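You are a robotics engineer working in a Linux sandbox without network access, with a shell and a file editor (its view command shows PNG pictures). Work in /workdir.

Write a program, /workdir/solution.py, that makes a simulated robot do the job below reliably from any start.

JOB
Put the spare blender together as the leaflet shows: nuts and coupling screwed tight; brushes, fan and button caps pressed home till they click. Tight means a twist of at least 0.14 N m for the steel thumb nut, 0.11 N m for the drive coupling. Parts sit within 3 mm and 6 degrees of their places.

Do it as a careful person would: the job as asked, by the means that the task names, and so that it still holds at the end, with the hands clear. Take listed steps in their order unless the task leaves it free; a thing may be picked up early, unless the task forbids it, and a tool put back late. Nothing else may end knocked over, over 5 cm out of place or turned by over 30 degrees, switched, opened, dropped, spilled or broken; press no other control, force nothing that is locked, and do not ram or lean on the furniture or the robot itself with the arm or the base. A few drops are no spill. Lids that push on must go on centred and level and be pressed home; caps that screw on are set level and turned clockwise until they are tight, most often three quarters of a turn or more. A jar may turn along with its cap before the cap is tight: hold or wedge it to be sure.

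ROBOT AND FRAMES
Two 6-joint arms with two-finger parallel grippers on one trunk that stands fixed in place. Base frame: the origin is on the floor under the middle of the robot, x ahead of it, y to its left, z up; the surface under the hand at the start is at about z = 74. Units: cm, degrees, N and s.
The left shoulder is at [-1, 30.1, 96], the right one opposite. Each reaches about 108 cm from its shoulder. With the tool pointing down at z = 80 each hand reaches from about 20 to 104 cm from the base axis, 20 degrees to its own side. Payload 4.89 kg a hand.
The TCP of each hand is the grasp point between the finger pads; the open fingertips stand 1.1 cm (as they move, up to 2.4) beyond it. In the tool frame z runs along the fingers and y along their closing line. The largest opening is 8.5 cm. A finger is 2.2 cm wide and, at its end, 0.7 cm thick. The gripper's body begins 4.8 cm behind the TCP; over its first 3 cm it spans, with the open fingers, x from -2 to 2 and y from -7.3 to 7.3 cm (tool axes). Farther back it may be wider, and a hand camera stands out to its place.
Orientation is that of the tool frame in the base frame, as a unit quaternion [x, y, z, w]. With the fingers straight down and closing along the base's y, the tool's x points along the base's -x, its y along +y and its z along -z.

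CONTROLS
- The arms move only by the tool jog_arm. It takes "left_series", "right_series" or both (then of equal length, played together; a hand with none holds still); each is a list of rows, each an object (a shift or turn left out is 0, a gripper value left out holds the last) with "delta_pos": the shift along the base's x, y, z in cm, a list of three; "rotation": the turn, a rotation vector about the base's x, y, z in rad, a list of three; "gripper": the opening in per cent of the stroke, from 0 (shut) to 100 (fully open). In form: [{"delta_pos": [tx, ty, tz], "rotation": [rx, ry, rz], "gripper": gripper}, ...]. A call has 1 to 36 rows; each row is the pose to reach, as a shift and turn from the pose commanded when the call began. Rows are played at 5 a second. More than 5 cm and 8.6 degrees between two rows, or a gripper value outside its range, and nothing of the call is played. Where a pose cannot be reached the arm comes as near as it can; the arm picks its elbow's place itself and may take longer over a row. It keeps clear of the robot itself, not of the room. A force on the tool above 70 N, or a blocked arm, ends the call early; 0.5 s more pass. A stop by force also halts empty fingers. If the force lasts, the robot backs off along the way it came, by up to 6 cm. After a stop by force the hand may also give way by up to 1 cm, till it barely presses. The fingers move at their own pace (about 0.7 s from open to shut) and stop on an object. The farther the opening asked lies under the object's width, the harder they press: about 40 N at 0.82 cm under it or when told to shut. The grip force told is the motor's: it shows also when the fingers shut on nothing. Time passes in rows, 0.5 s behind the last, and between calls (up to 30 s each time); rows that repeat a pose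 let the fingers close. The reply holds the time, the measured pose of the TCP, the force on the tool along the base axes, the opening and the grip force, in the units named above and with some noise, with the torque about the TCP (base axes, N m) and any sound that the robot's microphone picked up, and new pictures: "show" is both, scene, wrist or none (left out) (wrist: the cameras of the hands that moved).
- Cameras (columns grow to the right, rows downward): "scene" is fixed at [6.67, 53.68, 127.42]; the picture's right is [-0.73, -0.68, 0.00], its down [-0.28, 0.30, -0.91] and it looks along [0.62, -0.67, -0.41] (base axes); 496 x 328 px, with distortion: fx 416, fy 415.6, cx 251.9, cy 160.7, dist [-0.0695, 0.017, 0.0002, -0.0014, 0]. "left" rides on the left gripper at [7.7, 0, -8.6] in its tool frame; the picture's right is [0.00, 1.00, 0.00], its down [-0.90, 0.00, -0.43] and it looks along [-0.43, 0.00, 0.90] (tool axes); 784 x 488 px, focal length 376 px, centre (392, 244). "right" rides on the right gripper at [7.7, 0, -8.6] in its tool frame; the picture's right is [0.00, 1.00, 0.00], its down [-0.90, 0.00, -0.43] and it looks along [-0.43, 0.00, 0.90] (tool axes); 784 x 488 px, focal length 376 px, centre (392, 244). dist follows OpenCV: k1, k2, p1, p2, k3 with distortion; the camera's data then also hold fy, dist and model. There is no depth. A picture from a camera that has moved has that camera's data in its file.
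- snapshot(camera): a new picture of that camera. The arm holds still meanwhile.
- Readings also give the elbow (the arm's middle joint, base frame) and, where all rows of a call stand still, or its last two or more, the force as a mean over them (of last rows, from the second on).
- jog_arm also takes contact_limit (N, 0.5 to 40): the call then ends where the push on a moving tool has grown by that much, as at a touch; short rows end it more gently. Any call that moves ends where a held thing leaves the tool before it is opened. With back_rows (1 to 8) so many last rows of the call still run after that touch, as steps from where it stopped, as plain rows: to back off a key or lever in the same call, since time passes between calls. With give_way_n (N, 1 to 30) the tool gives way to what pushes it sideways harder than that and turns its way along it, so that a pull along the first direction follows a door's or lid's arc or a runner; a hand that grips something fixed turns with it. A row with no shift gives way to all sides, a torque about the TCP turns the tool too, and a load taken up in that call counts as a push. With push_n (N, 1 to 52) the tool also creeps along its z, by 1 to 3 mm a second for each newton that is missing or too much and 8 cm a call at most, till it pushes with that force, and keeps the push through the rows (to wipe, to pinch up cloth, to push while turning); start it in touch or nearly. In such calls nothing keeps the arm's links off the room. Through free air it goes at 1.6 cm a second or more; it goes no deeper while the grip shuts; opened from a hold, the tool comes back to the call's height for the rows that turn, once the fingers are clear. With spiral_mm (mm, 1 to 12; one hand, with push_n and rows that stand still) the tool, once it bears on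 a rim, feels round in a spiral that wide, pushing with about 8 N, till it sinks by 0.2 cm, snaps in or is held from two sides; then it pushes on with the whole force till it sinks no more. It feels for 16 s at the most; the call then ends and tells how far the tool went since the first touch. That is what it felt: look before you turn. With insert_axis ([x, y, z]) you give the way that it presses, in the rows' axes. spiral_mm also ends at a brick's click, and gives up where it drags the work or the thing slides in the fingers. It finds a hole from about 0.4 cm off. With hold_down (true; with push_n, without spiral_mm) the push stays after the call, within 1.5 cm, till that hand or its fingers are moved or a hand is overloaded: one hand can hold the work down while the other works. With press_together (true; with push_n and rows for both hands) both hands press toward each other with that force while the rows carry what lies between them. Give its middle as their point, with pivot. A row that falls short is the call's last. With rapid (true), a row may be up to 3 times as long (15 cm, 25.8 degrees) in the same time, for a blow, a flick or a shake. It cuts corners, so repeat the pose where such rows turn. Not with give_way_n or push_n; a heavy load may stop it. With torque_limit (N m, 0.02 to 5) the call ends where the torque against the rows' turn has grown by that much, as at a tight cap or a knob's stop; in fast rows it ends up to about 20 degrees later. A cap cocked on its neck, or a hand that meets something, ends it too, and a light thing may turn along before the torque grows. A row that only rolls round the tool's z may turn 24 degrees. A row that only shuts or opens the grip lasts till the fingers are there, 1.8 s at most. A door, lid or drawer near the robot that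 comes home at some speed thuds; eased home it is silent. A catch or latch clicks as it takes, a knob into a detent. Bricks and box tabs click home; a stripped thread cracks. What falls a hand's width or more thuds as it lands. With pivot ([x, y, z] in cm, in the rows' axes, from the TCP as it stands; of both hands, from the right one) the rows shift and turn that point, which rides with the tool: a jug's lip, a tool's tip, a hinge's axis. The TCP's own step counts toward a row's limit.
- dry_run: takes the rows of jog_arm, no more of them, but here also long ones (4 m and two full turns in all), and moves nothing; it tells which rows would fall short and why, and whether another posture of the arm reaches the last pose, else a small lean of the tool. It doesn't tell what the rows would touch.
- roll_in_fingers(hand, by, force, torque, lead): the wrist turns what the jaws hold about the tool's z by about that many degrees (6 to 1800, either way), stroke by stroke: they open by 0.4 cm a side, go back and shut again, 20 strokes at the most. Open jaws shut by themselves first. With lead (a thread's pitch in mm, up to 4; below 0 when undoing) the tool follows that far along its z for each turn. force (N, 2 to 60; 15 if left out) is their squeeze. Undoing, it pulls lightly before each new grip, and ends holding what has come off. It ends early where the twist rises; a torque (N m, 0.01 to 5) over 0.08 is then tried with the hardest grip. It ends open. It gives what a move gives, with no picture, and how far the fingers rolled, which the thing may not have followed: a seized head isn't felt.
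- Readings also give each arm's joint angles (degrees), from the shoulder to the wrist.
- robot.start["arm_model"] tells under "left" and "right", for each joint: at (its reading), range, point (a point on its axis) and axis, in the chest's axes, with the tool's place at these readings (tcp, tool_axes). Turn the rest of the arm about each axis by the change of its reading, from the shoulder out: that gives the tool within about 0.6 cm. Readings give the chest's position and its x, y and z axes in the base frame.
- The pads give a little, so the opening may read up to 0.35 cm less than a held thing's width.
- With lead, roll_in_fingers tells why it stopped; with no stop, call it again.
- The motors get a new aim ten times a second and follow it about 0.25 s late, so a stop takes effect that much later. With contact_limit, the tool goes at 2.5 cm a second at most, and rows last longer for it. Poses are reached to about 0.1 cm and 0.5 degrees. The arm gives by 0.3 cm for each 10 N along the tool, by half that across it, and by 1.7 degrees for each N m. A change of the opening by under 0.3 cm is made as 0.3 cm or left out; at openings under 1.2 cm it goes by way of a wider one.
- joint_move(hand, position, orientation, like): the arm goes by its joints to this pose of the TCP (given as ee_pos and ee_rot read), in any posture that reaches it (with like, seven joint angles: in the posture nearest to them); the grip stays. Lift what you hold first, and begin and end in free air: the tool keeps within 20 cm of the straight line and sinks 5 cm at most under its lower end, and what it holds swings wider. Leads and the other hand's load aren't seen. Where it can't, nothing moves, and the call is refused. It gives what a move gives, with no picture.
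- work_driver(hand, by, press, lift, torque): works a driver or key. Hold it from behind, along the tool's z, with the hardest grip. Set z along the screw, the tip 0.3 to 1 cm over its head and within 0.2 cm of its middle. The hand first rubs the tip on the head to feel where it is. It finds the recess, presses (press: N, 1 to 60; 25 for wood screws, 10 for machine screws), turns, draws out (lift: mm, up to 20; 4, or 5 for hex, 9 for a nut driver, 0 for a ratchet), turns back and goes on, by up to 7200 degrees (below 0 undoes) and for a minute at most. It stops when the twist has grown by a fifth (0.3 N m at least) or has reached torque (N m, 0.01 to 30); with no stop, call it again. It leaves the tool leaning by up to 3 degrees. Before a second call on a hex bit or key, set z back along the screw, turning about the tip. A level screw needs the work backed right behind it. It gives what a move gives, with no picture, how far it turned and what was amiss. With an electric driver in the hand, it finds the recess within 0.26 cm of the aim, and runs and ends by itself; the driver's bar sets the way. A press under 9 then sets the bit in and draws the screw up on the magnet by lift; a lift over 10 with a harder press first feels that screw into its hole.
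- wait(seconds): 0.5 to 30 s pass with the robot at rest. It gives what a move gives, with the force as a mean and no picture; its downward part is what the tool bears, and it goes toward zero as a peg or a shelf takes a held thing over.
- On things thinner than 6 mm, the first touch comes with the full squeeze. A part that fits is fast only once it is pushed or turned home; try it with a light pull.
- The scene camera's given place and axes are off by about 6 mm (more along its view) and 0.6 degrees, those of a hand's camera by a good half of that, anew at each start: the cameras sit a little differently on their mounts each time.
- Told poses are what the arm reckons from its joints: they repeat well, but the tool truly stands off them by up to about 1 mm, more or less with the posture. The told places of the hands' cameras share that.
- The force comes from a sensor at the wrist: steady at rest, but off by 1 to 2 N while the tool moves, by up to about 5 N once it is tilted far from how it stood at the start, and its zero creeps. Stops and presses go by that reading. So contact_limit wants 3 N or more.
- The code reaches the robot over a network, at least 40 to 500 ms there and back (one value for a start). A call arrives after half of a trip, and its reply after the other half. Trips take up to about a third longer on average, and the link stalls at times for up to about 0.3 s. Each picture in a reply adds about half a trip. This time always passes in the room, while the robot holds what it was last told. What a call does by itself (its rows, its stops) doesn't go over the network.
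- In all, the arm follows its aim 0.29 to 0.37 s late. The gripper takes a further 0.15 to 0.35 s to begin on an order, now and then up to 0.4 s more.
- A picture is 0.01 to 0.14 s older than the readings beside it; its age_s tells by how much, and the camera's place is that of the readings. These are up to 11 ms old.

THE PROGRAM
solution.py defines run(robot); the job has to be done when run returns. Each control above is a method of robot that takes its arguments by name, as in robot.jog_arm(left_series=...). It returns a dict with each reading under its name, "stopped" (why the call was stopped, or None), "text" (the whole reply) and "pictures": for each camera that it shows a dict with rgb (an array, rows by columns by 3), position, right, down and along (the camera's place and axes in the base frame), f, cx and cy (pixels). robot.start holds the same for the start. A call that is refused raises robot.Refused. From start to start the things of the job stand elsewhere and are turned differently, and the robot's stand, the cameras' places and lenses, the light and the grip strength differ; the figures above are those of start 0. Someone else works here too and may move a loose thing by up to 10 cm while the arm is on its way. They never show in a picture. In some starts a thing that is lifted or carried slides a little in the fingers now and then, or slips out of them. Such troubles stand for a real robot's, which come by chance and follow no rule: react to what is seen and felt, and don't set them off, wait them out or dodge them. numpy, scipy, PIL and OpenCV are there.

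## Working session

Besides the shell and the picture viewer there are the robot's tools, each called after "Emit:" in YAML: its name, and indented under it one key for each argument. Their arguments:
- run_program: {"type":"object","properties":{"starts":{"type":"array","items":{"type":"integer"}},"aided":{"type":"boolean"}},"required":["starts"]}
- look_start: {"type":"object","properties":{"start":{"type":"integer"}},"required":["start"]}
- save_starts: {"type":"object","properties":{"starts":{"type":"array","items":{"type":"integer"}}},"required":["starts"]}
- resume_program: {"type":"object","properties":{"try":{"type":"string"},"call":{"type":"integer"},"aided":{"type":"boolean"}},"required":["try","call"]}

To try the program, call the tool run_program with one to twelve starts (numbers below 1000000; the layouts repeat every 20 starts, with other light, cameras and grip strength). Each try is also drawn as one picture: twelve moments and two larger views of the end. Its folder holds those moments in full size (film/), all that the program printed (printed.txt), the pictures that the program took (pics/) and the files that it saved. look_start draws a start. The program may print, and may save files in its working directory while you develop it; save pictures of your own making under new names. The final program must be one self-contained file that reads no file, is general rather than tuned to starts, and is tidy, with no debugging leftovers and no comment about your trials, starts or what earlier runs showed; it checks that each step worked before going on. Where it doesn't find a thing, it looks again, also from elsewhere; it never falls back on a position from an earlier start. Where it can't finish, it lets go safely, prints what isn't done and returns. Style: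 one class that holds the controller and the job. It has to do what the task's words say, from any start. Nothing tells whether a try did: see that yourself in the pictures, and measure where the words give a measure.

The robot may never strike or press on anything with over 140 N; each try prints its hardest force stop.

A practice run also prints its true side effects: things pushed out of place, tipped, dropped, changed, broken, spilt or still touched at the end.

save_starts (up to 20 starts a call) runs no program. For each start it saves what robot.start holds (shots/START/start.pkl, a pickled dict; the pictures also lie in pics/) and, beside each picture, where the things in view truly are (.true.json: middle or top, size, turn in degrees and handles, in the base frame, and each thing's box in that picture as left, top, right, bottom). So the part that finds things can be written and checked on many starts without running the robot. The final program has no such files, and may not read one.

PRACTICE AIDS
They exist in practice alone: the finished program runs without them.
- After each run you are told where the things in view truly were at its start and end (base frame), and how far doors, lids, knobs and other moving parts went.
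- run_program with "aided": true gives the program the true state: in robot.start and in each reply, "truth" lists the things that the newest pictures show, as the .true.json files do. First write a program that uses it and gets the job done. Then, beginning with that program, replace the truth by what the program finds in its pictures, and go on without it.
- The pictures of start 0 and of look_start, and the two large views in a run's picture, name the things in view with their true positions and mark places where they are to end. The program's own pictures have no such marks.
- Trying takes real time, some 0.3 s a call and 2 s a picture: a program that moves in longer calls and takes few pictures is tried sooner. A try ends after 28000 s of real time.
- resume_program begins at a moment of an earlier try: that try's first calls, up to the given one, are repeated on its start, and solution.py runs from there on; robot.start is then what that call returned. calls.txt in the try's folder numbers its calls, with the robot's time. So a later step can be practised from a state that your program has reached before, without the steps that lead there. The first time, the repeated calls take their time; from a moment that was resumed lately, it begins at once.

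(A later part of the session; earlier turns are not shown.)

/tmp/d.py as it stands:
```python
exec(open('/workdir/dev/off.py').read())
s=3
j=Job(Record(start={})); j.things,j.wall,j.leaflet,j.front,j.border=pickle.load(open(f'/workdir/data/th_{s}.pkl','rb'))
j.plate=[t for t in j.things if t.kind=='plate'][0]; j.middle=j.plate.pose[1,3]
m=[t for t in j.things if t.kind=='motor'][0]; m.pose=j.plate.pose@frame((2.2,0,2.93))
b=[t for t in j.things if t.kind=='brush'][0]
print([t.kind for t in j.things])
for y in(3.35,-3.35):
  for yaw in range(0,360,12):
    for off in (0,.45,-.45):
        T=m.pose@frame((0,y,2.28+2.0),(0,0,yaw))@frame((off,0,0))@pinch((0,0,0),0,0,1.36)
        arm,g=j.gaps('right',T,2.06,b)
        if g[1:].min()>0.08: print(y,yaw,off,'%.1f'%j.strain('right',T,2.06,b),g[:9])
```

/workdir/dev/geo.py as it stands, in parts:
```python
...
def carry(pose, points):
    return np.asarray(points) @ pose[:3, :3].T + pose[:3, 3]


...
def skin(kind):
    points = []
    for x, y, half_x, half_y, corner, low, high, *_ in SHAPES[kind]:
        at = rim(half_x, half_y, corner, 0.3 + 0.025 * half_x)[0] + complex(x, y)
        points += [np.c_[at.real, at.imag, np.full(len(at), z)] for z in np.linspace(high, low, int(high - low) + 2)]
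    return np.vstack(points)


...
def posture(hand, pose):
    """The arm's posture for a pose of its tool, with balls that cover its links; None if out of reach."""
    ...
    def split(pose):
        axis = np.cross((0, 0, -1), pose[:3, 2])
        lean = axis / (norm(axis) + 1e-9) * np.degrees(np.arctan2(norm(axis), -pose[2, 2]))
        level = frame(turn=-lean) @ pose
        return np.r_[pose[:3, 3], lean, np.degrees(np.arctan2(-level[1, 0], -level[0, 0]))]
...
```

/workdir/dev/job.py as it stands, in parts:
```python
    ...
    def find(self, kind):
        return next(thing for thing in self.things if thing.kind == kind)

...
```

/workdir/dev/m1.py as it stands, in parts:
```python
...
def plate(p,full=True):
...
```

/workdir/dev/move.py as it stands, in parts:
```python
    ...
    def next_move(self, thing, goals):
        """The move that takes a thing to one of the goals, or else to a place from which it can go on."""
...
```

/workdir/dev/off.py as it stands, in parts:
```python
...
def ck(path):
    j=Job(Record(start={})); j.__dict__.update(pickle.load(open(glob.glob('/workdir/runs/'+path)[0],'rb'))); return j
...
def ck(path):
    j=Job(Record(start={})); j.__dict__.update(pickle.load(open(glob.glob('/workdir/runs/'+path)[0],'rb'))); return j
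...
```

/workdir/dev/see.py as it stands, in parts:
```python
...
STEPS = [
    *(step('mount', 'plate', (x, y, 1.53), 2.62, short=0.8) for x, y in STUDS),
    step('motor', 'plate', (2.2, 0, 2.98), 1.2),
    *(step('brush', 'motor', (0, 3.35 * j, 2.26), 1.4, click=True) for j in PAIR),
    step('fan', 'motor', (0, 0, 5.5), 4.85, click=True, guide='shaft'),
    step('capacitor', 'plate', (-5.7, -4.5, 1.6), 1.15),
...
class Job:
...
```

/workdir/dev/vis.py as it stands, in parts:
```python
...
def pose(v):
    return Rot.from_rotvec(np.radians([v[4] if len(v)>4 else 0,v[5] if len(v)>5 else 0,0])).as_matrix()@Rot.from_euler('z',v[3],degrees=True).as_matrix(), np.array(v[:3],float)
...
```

```bash
cd /workdir; for d in runs/028_*; do echo "== $d"; grep -E "NOTE (OK|FAIL|TRUTH)|!!!!|SLID|LOST" $d/log.txt | grep -v "NOTE TRUTH" | cut -c1-130; done
```

```text
== runs/028_start41
!!!! the board is not where it was #68 t 128
!!!! no hand can get at the board #76 t 143
!!!! no hand can get at the board #76 t 143
!!!! no hand can get at the board #76 t 143
!!!! no hand can get at the board #76 t 143
NOTE FAIL board RuntimeError('gave up')
NOTE FAIL red RuntimeError('the right hand was stopped on its way')
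NOTE FAIL board RuntimeError('no hand can get at the board')
NOTE FAIL coupling RuntimeError('the coupling is not where it was')
   LOST #122 p [ 59.98 -43.77  77.18] F [1.2 0.2 1.2] T [0.08, 0.11, -0.07] w 1.09 g 0.0
NOTE FAIL blue RuntimeError('the blue is not in the fingers')
NOTE FAIL board RuntimeError('no hand can get at the board')
== runs/028_start42
NOTE OK board same [74.19 -9.59 74.23]
NOTE FAIL board AttributeError("'types.SimpleNamespace' object has no attribute 'width'")
NOTE OK red same [ 44.75 -30.86  73.87]
NOTE OK board same [74.19 -9.42 74.2 ]
NOTE FAIL board AttributeError("'types.SimpleNamespace' object has no attribute 'width'")
NOTE OK coupling same [ 41.1  -16.9   73.93]
NOTE OK blue same [46.24 -8.76 73.92]
NOTE OK board same [74.16 -9.56 74.24]
NOTE FAIL board AttributeError("'types.SimpleNamespace' object has no attribute 'width'")
== runs/028_start43
NOTE OK board same [77.65 -7.13 74.33]
NOTE FAIL board AttributeError("'types.SimpleNamespace' object has no attribute 'width'")
!!!! the red is not where it was #109 t 175
!!!! no hand can get at the red #137 t 242
!!!! no hand can get at the red #137 t 242
!!!! no hand can get at the red #137 t 242
!!!! no hand can get at the red #137 t 242
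NOTE FAIL red RuntimeError('gave up')
NOTE OK board same [77.46 -7.16 74.37]
NOTE FAIL board AttributeError("'types.SimpleNamespace' object has no attribute 'width'")
NOTE OK coupling same [ 50.36 -36.13  74.06]
   LOST #221 p [ 59.88 -29.48  76.67] F [ 0.  -0.6 -0.1] T [0.08, 0.0, 0.01] w 0.97 g 0.0
NOTE FAIL blue RuntimeError('the blue is not in the fingers')
!!!! the board is not where it was #248 t 473
!!!! no hand can get at the board #293 t 534
!!!! no hand can get at the board #293 t 534
!!!! no hand can get at the board #293 t 534
!!!! no hand can get at the board #293 t 534
NOTE FAIL board RuntimeError('gave up')
== runs/028_start44
NOTE OK board same [ 75.53 -17.27  74.39]
NOTE FAIL board AttributeError("'types.SimpleNamespace' object has no attribute 'width'")
!!!! no hand can get at the red #182 t 332
!!!! no hand can get at the red #182 t 332
!!!! no hand can get at the red #182 t 332
!!!! no hand can get at the red #182 t 332
!!!! no hand can get at the red #182 t 332
NOTE FAIL red RuntimeError('gave up')
NOTE OK board same [ 75.48 -17.3   74.44]
NOTE FAIL board AttributeError("'types.SimpleNamespace' object has no attribute 'width'")
NOTE OK coupling same [ 66.37 -37.44  74.09]
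NOTE OK blue same [ 46.21 -41.16  74.13]
NOTE FAIL board RuntimeError('the board is not where it was')
== runs/028_start45
NOTE OK board same [ 75.18 -22.79  74.25]
NOTE FAIL board AttributeError("'types.SimpleNamespace' object has no attribute 'width'")
!!!! no hand can get at the red #183 t 347
!!!! no hand can get at the red #183 t 347
!!!! no hand can get at the red #183 t 347
!!!! no hand can get at the red #183 t 347
!!!! no hand can get at the red #183 t 347
NOTE FAIL red RuntimeError('gave up')
NOTE OK board same [ 74.71 -23.07  74.24]
NOTE FAIL board AttributeError("'types.SimpleNamespace' object has no attribute 'width'")
!!!! the coupling is not where it was #236 t 471
!!!! no hand can get at the coupling #264 t 552
!!!! no hand can get at the coupling #264 t 552
!!!! no hand can get at the coupling #264 t 552
!!!! no hand can get at the coupling #264 t 552
NOTE FAIL coupling RuntimeError('gave up')
NOTE OK blue same [ 41.7  -45.12  73.96]
NOTE OK board same [ 74.62 -22.96  74.27]
NOTE FAIL board AttributeError("'types.SimpleNamespace' object has no attribute 'width'")
== runs/028_start46
NOTE OK board same [ 75.47 -11.51  74.39]
NOTE FAIL board AttributeError("'types.SimpleNamespace' object has no attribute 'width'")
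   LOST #96 p [ 58.47 -58.67  76.73] F [-0.4 -2.4  3.7] T [0.6, -0.03, 0.05] w 1.01 g 0.0
NOTE FAIL red RuntimeError('the red is not in the fingers')
!!!! the board is not where it was #126 t 219
!!!! the fingers met something over the board #141 t 254
!!!! the fingers met something over the board #157 t 294
!!!! no hand can get at the board #169 t 325
!!!! no hand can get at the board #169 t 325
NOTE FAIL board RuntimeError('gave up')
NOTE OK coupling same [ 54.56 -42.34  74.09]
NOTE OK blue same [ 58.12 -34.22  74.07]
NOTE FAIL board RuntimeError('no hand can get at the board')
== runs/028_start47
NOTE OK board same [81.18 -4.79 74.29]
NOTE FAIL board AttributeError("'types.SimpleNamespace' object has no attribute 'width'")
NOTE OK red same [ 39.04 -17.71  73.91]
NOTE OK board same [81.38 -4.87 74.31]
NOTE FAIL board AttributeError("'types.SimpleNamespace' object has no attribute 'width'")
NOTE OK coupling same [ 38.24 -26.97  73.94]
NOTE OK blue same [ 73.21 -34.92  73.93]
NOTE OK board same [81.33 -4.75 74.36]
NOTE FAIL board AttributeError("'types.SimpleNamespace' object has no attribute 'width'")
== runs/028_start48
NOTE OK board same [ 85.02 -10.21  74.4 ]
NOTE FAIL board AttributeError("'types.SimpleNamespace' object has no attribute 'width'")
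NOTE OK red same [ 87.56 -32.41  74.06]
NOTE FAIL board RuntimeError('the board is not where it was')
!!!! the coupling is not where it was #162 t 313
NOTE OK coupling same [ 47.08 -23.19  74.09]
NOTE OK blue same [ 54.82 -19.08  74.09]
NOTE FAIL board RuntimeError('no hand can get at the board')
```

```bash
cd /workdir; sed -n '/#### step 0 board/,/NOTE FAIL/p' runs/028_start42/log.txt | head -22 | cut -c1-180; echo; sed -n '/#### step 0 board/,/no hand/p' runs/028_start41/log.txt | head -26| tail -19 | cut -c1-220; grep -n "checkpoint" runs/028_start41/log.txt | head -5; for s in 43 46 48 44; do grep -n -E "^search board|TRUTH \[\(\[|checkpoint" -A0 runs/028_start$s/log.txt | grep -B1 -A1 "search board" | cut -c1-200; done
```

```text
#### step 0 board
== checkpoint 48 t 68.4 cpu 23
plan board right 0.37 direct [ 53.47 -15.32  75.67] tool z [ 0.05  0.01 -1.  ] x [ 0. -1. -0.] #48 t 68
seen board [74.07 -9.53 74.25] [ 0.04 -0.09  0.03] [ 0.28 -0.69 -0.34] match 0.82 paint 0.72 spread [0.43 0.1  0.74]
seen board [74.07 -9.53 74.24] [ 0.04 -0.09  0.02] [-0.04 -0.04  0.1 ] match 0.84 paint 0.65 spread [0.07 0.09 0.21]
   grip #67 p [ 0.05 -0.02 -0.01] F [0.3 0.1 0.1] T [-0.02, 0.04, 0.0] w 0.18 g 40.4
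held 1 board [ 0.01  0.03 -0.  ] [0.01 0.   0.01] match 0.77 69
held 4 board [ 0.  0. -0.] [0.01 0.   0.01] match 0.77 69
   lifted #69 p [-0.04  0.    2.48] F [ 0.4 -0.1 -0.4] T [0.01, 0.05, 0.0] w 0.18 g 40.2
NOTE dropped board from [73.1  -9.87 76.73]
plan board right 0.37 direct [ 53.47 -15.32  75.67] tool z [ 0.06  0.02 -1.  ] x [ 0. -1. -0.] #75 t 126
seen board [74.16 -9.59 74.25] [ 0.1  -0.06  0.01] [ 0.45 -1.77 -0.07] match 0.83 paint 0.67 spread [0.46 0.1  0.74]
stances board [(0.7, 0.82, 0.62, 1, -166), (0.49, 0.59, 0.55, -1, 8), (0.48, 0.55, 0.61, 1, -169), (0.45, 0.65, 0.63, -1, 11)]
seen board [74.19 -9.59 74.23] [ 0.13 -0.06 -0.01] [-0.   -0.45  0.06] match 0.82 paint 0.62 spread [0.14 0.1  0.2 ]
   grip #88 p [0.01 0.02 0.04] F [0.6 0.4 0.2] T [-0.07, 0.13, 0.02] w 0.18 g 40.2
held 1 board [ 0.01 -0.   -0.  ] [-0.03  0.   -0.  ] match 0.80 68
held 4 board [ 0.   -0.   -0.01] [-0.03  0.   -0.  ] match 0.80 68
   lifted #90 p [-0.02  0.    2.48] F [ 0.3  0.6 -0.5] T [-0.11, 0.04, 0.0] w 0.18 g 40.4
NOTE OK board same [74.19 -9.59 74.23]
NOTE TRUTH held [([73.5, -9.9, 79.5], 6)] est [73.89 -9.67 79.46]
NOTE FAIL board AttributeError("'types.SimpleNamespace' object has no attribute 'width'")
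#### step 0 board

held 4 board [-0.    0.   -0.02] [-0.01  0.   -0.03] match 0.85 80
   lifted #58 p [0.05 0.   2.51] F [ 0.4 -0.1 -0.4] T [0.02, 0.05, -0.05] w 0.2 g 36.1
NOTE dropped board from [78.2 -7.6 79.8]
plan board right 0.44 direct [ 58.41 -15.43  75.68] tool z [ 0.06  0.03 -1.  ] x [ 0. -1.  0.] #64 t 119
seen board [79.49 -7.39 74.24] [ 1.03 -0.75 -0.05] [-4.37 -3.47 -4.85] match 0.34 paint 0.08 spread [0.48 0.26 1.17]
stances board [(0.11, 0.35, 0.08, 1, -147), (0.14, 0.36, 0.12, -1, 54), (0.1, 0.34, 0.06, 1, -147), (0.07, 0.3, 0.05, -1, 45)]
seen board [78.76 -7.86 79.95] [ 0.3  -1.22  5.66] [1.19 0.56 0.27] match 0.36 paint 0.12 spread [0.11 0.19 0.36]
!!!! the board is not where it was #68 t 128
== checkpoint 68 t 127.7 cpu 24
stances board [(0.83, 0.91, 0.68, 0, -165), (0.74, 0.9, 0.71, 0, 14), (0.59, 0.68, 0.63, 0, -165), (0.59, 0.68, 0.64, 0, 14), (0.57, 0.5, 0.59, 0, -76), (0.36, 0.74, 0.72, 0, -77)]
stances board [(0.59, 0.7, 0.61, 0, -165), (0.83, 0.9, 0.71, 0, -165), (0.74, 0.9, 0.71, 0, 14), (0.59, 0.68, 0.64, 0, 14), (0.56, 0.5, 0.59, 0, -76), (0.37, 0.74, 0.72, 0, -77)]
stances board [(0.28, 0.55, 0.16, 1, 169), (0.23, 0.48, 0.13, -1, -3), (0.15, 0.49, 0.05, -1, -15), (0.15, 0.48, 0.05, 1, 176)]
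search board False None [(0.83, array([75.54, -9.31, 75.1 ]), 0), (0.83, array([75.55, -9.3 , 75.09]), 0), (0.28, array([ 72.17, -17.59,  76.94]), 1)]
   TRUTH [([75.7, -9.2, 74.6], 105, -74.0)]
!!!! no hand can get at the board #76 t 143
#### step 0 board
== checkpoint 94 t 192.4 cpu 40
NOTE FAIL board RuntimeError('no hand can get at the board')
#### step 0 board
18:== checkpoint 48 t 74.8 cpu 23
20:== checkpoint 48 t 74.8 cpu 23
34:== checkpoint 68 t 127.7 cpu 24
51:== checkpoint 76 t 142.8 cpu 39
53:== checkpoint 76 t 142.8 cpu 39
--
224:search board False None [(0.48, array([77.65, -6.04, 75.03]), 0), (0.42, array([77.54, -6.02, 75.66]), 0), (0.31, array([75.79, -5.77, 76.97]), -1)]
225:   TRUTH [([75.6, -6.8, 77.4], 25, -96.0)]
--
229:search board True None [(0.32, array([75.7 , -6.81, 76.95]), 1), (0.27, array([ 58.02, -16.73,  76.8 ]), -1), (0.18, array([ 83.69, -47.39,  76.94]), 1)]
230:   TRUTH [([75.6, -6.8, 77.4], 25, -96.0)]
--
105:search board False None [(0.87, array([ 72.12, -14.61,  75.1 ]), 0), (0.85, array([ 72.11, -14.61,  75.13]), 0), (0.18, array([ 74.22, -14.05,  76.95]), 1)]
106:   TRUTH [([72.2, -14.6, 74.6], 106, -92.0)]
--
--
122:search board False None [(0.82, array([ 72.13, -14.56,  75.12]), 0), (0.83, array([ 72.13, -14.57,  75.11]), 0), (0.28, array([ 72.44, -11.01,  75.06]), 0)]
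123:   TRUTH [([72.2, -14.6, 74.6], 106, -92.0)]
--
--
143:search board False None [(0.83, array([ 72.12, -14.59,  75.18]), 0), (0.83, array([ 72.12, -14.6 ,  75.17]), 0), (0.3, array([ 69.71, -14.77,  76.96]), -1)]
144:   TRUTH [([72.2, -14.6, 74.6], 106, -92.0)]
```

```bash
cd /workdir; sed -n 105,145p runs/028_start46/log.txt | grep -v stances | cut -c1-200; python3 - <<'EOF'
import cv2,glob,numpy as np
def last(run,n,k=1):
    fs=sorted(glob.glob(f'/workdir/runs/{run}/*_seen.jpg')); f=[f for f in fs if int(f.split('/')[-1][:3])<=n][-k]
    return cv2.resize(cv2.imread(f),(784,488),interpolation=cv2.INTER_AREA)
im=[last('028_start46',141),last('028_start46',157),last('028_start41',68),last('028_start43',248,2)]
cv2.imwrite('/workdir/view/a.png',np.vstack([np.hstack(im[:2]),np.hstack(im[2:])]))
EOF
```

```text
search board False None [(0.87, array([ 72.12, -14.61,  75.1 ]), 0), (0.85, array([ 72.11, -14.61,  75.13]), 0), (0.18, array([ 74.22, -14.05,  76.95]), 1)]
   TRUTH [([72.2, -14.6, 74.6], 106, -92.0)]
plan board right 5.97 relay [49.75  2.5  75.1 ] tool z [ 0.52 -0.03 -0.86] x [0.97 0.02 0.26] #134 t 232
seen board [ 74.68 -14.78  75.84] [-0.07  0.01 -0.02] [-0.01 -0.02 -0.04] match 0.92 paint 0.68 spread [0.1  0.08 0.69]
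seen board [ 74.69 -14.79  75.87] [-0.06 -0.    0.01] [-0.09  0.13 -0.04] match 0.93 paint 0.67 spread [0.06 0.07 0.34]
   #140 jog_arm the right forearm leant on something, up to 78 N | hardest press of base, trunk or arm so far: 77 N | stopped in row 6: the arm was blocked (forearm on something outside)
   #141 jog_arm hardest press of base, trunk or arm so far: 77 N
!!!! the fingers met something over the board #141 t 254
== checkpoint 141 t 254.1 cpu 32
   #142 jog_arm hardest press of base, trunk or arm so far: 77 N
   #144 jog_arm hardest press of base, trunk or arm so far: 77 N
   #146 jog_arm hardest press of base, trunk or arm so far: 77 N
   #148 jog_arm hardest press of base, trunk or arm so far: 77 N
search board False None [(0.82, array([ 72.13, -14.56,  75.12]), 0), (0.83, array([ 72.13, -14.57,  75.11]), 0), (0.28, array([ 72.44, -11.01,  75.06]), 0)]
   TRUTH [([72.2, -14.6, 74.6], 106, -92.0)]
plan board right 10.82 relay [49.75  2.5  75.1 ] tool z [ 0.5  -0.03 -0.86] x [0.97 0.02 0.26] #149 t 270
   #150 jog_arm hardest press of base, trunk or arm so far: 77 N
seen board [ 74.69 -14.75  75.85] [-0.08 -0.02  0.02] [-0.03  0.   -0.06] match 0.92 paint 0.72 spread [0.1  0.08 0.69]
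   #152 jog_arm hardest press of base, trunk or arm so far: 77 N
seen board [ 74.7  -14.76  75.77] [-0.08 -0.02 -0.06] [-0.09  0.2  -0.01] match 0.92 paint 0.65 spread [0.06 0.07 0.37]
   #154 jog_arm hardest press of base, trunk or arm so far: 77 N
   #155 jog_arm hardest press of base, trunk or arm so far: 77 N
   #156 jog_arm the right forearm leant on something, up to 76 N | hardest press of base, trunk or arm so far: 77 N | stopped in row 6: the arm was blocked (forearm on something outside)
   #157 jog_arm hardest press of base, trunk or arm so far: 77 N
!!!! the fingers met something over the board #157 t 294
== checkpoint 157 t 293.8 cpu 38
   #158 jog_arm hardest press of base, trunk or arm so far: 77 N
   #160 jog_arm hardest press of base, trunk or arm so far: 77 N
   #162 jog_arm hardest press of base, trunk or arm so far: 77 N
   #164 jog_arm hardest press of base, trunk or arm so far: 77 N
search board False None [(0.83, array([ 72.12, -14.59,  75.18]), 0), (0.83, array([ 72.12, -14.6 ,  75.17]), 0), (0.3, array([ 69.71, -14.77,  76.96]), -1)]
   TRUTH [([72.2, -14.6, 74.6], 106, -92.0)]
plan board right 15.70 relay [49.75  2.5  75.1 ] tool z [ 0.51 -0.03 -0.86] x [-0.97 -0.02  0.26] #165 t 310
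```

View /workdir/view/a.png

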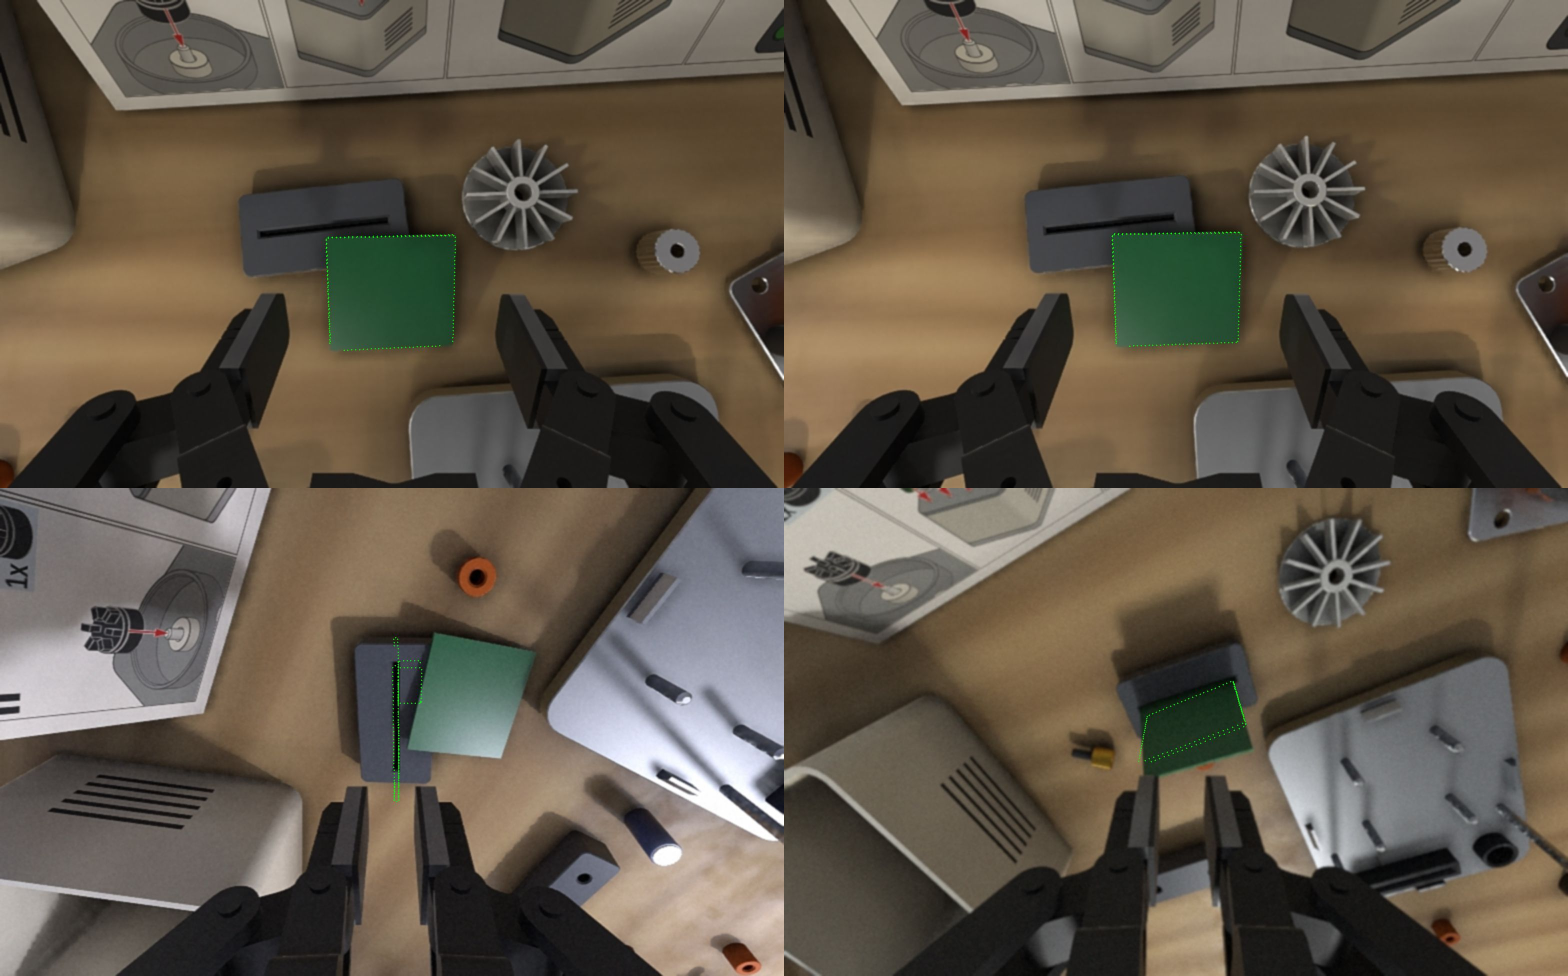

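```bash
cd /workdir; cat > /tmp/c4.py <<'EOF'
exec(open('/workdir/dev/off.py').read())
Job.log=lambda s,*a: None
j=ck('028_start46/ck_141.pkl'); t=j.find('board'); t.lost=False; t.barred=[]
p=j.next_move(t,[j.plate.pose@STEPS[9].seat]); tool=t.pose@inverse(p.hold); print(tool,p.strain)
a=posture('right',tool); print(a.bend,a.roll,a.skew); print(a.balls)
for x in j.things:
    pts=carry(x.pose,skin(x.kind)); d=norm(pts[:,None]-a.balls[:,:3],axis=2)-a.balls[:,3]
    if d.min()<6: print(x.kind,d.min(0),pts[d.min(1).argmin()])
print(j.plate.pose[:3,3])
EOF
python3 /tmp/c4.py; sed -n 138,141p runs/028_start46/calls.txt; ls runs/028_start46/film | head -20
```

```text
[[  0.86  -0.06   0.52  70.6 ]
 [ -0.05  -1.    -0.03 -14.55]
 [  0.52  -0.    -0.86  76.12]
 [  0.     0.     0.     1.  ]] 5.938259658247586
106.03019785596565 -163.80999087754603 -9.533544199037767
[[ 34.45 -32.43 126.13   6.  ]
 [ 46.98 -30.03 103.31   4.2 ]
 [ 53.59 -30.09  91.89   4.3 ]
 [ 51.53 -22.57  91.89   4.3 ]
 [ 48.25 -16.52  91.     4.3 ]
 [ 53.95 -14.96  94.37   4.3 ]
 [ 57.21 -13.75  98.39   4.3 ]
 [ 60.71 -13.96  92.56   4.  ]]
plate [39.05 14.71  1.8   4.01  4.64  3.54  7.35  3.27] [ 56.33 -27.61  87.04]
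[ 59.08 -21.97  74.04]
138 247.4 s snapshot
139 249.7 s jog_arm
140 252.5 s jog_arm
141 254.1 s jog_arm
00_0s.png
01_24s.png
02_54s.png
03_93s.png
04_120s.png
05_155s.png
06_185s.png
07_232s.png
08_301s.png
09_389s.png
10_483s.png
11_571s.png
```

```bash
cd /workdir; wc -l dev/*.py; cat dev/mk.sh; cat /tmp/sub.py
```

```text
   376 dev/core.py
   376 dev/core_old.py
    52 dev/devtail.py
    35 dev/e1.py
    15 dev/e2.py
   145 dev/find.py
    18 dev/g1.py
   336 dev/geo.py
   533 dev/job.py
   277 dev/job_old.py
    29 dev/kin.py
    36 dev/lib0.py
    22 dev/m1.py
    10 dev/m2.py
    17 dev/m3.py
    18 dev/m4.py
    25 dev/m5.py
    15 dev/mont.py
    13 dev/montage.py
   288 dev/move.py
    48 dev/off.py
    30 dev/ortho.py
    23 dev/pfit.py
    15 dev/pr.py
   295 dev/see.py
    14 dev/sm.py
    65 dev/tail0.py
   146 dev/vis.py
     4 dev/x1.py
    44 dev/x2.py
    25 dev/x3.py
     8 dev/x4.py
     8 dev/x5.py
    29 dev/x6.py
     4 dev/x7.py
     4 dev/xlib.py
  3398 total
#!/bin/bash
# mk.sh experiment.py : builds solution.py from the dev files and an experiment
cd /workdir/dev; cat $(cat ORDER) devtail.py $1 > ../solution.py; python3 -m py_compile ../solution.py; rm -rf ../__pycache__
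def sub(f,a,b):
    s=open('/workdir/dev/'+f).read(); assert s.count(a)==1,(f,s.count(a),a); open('/workdir/dev/'+f,'w').write(s.replace(a,b))
def between(f,a,b,new):
    s=open('/workdir/dev/'+f).read(); i=s.index(a); k=s.index(b,i+1); open('/workdir/dev/'+f,'w').write(s[:i]+new+s[k:])
```

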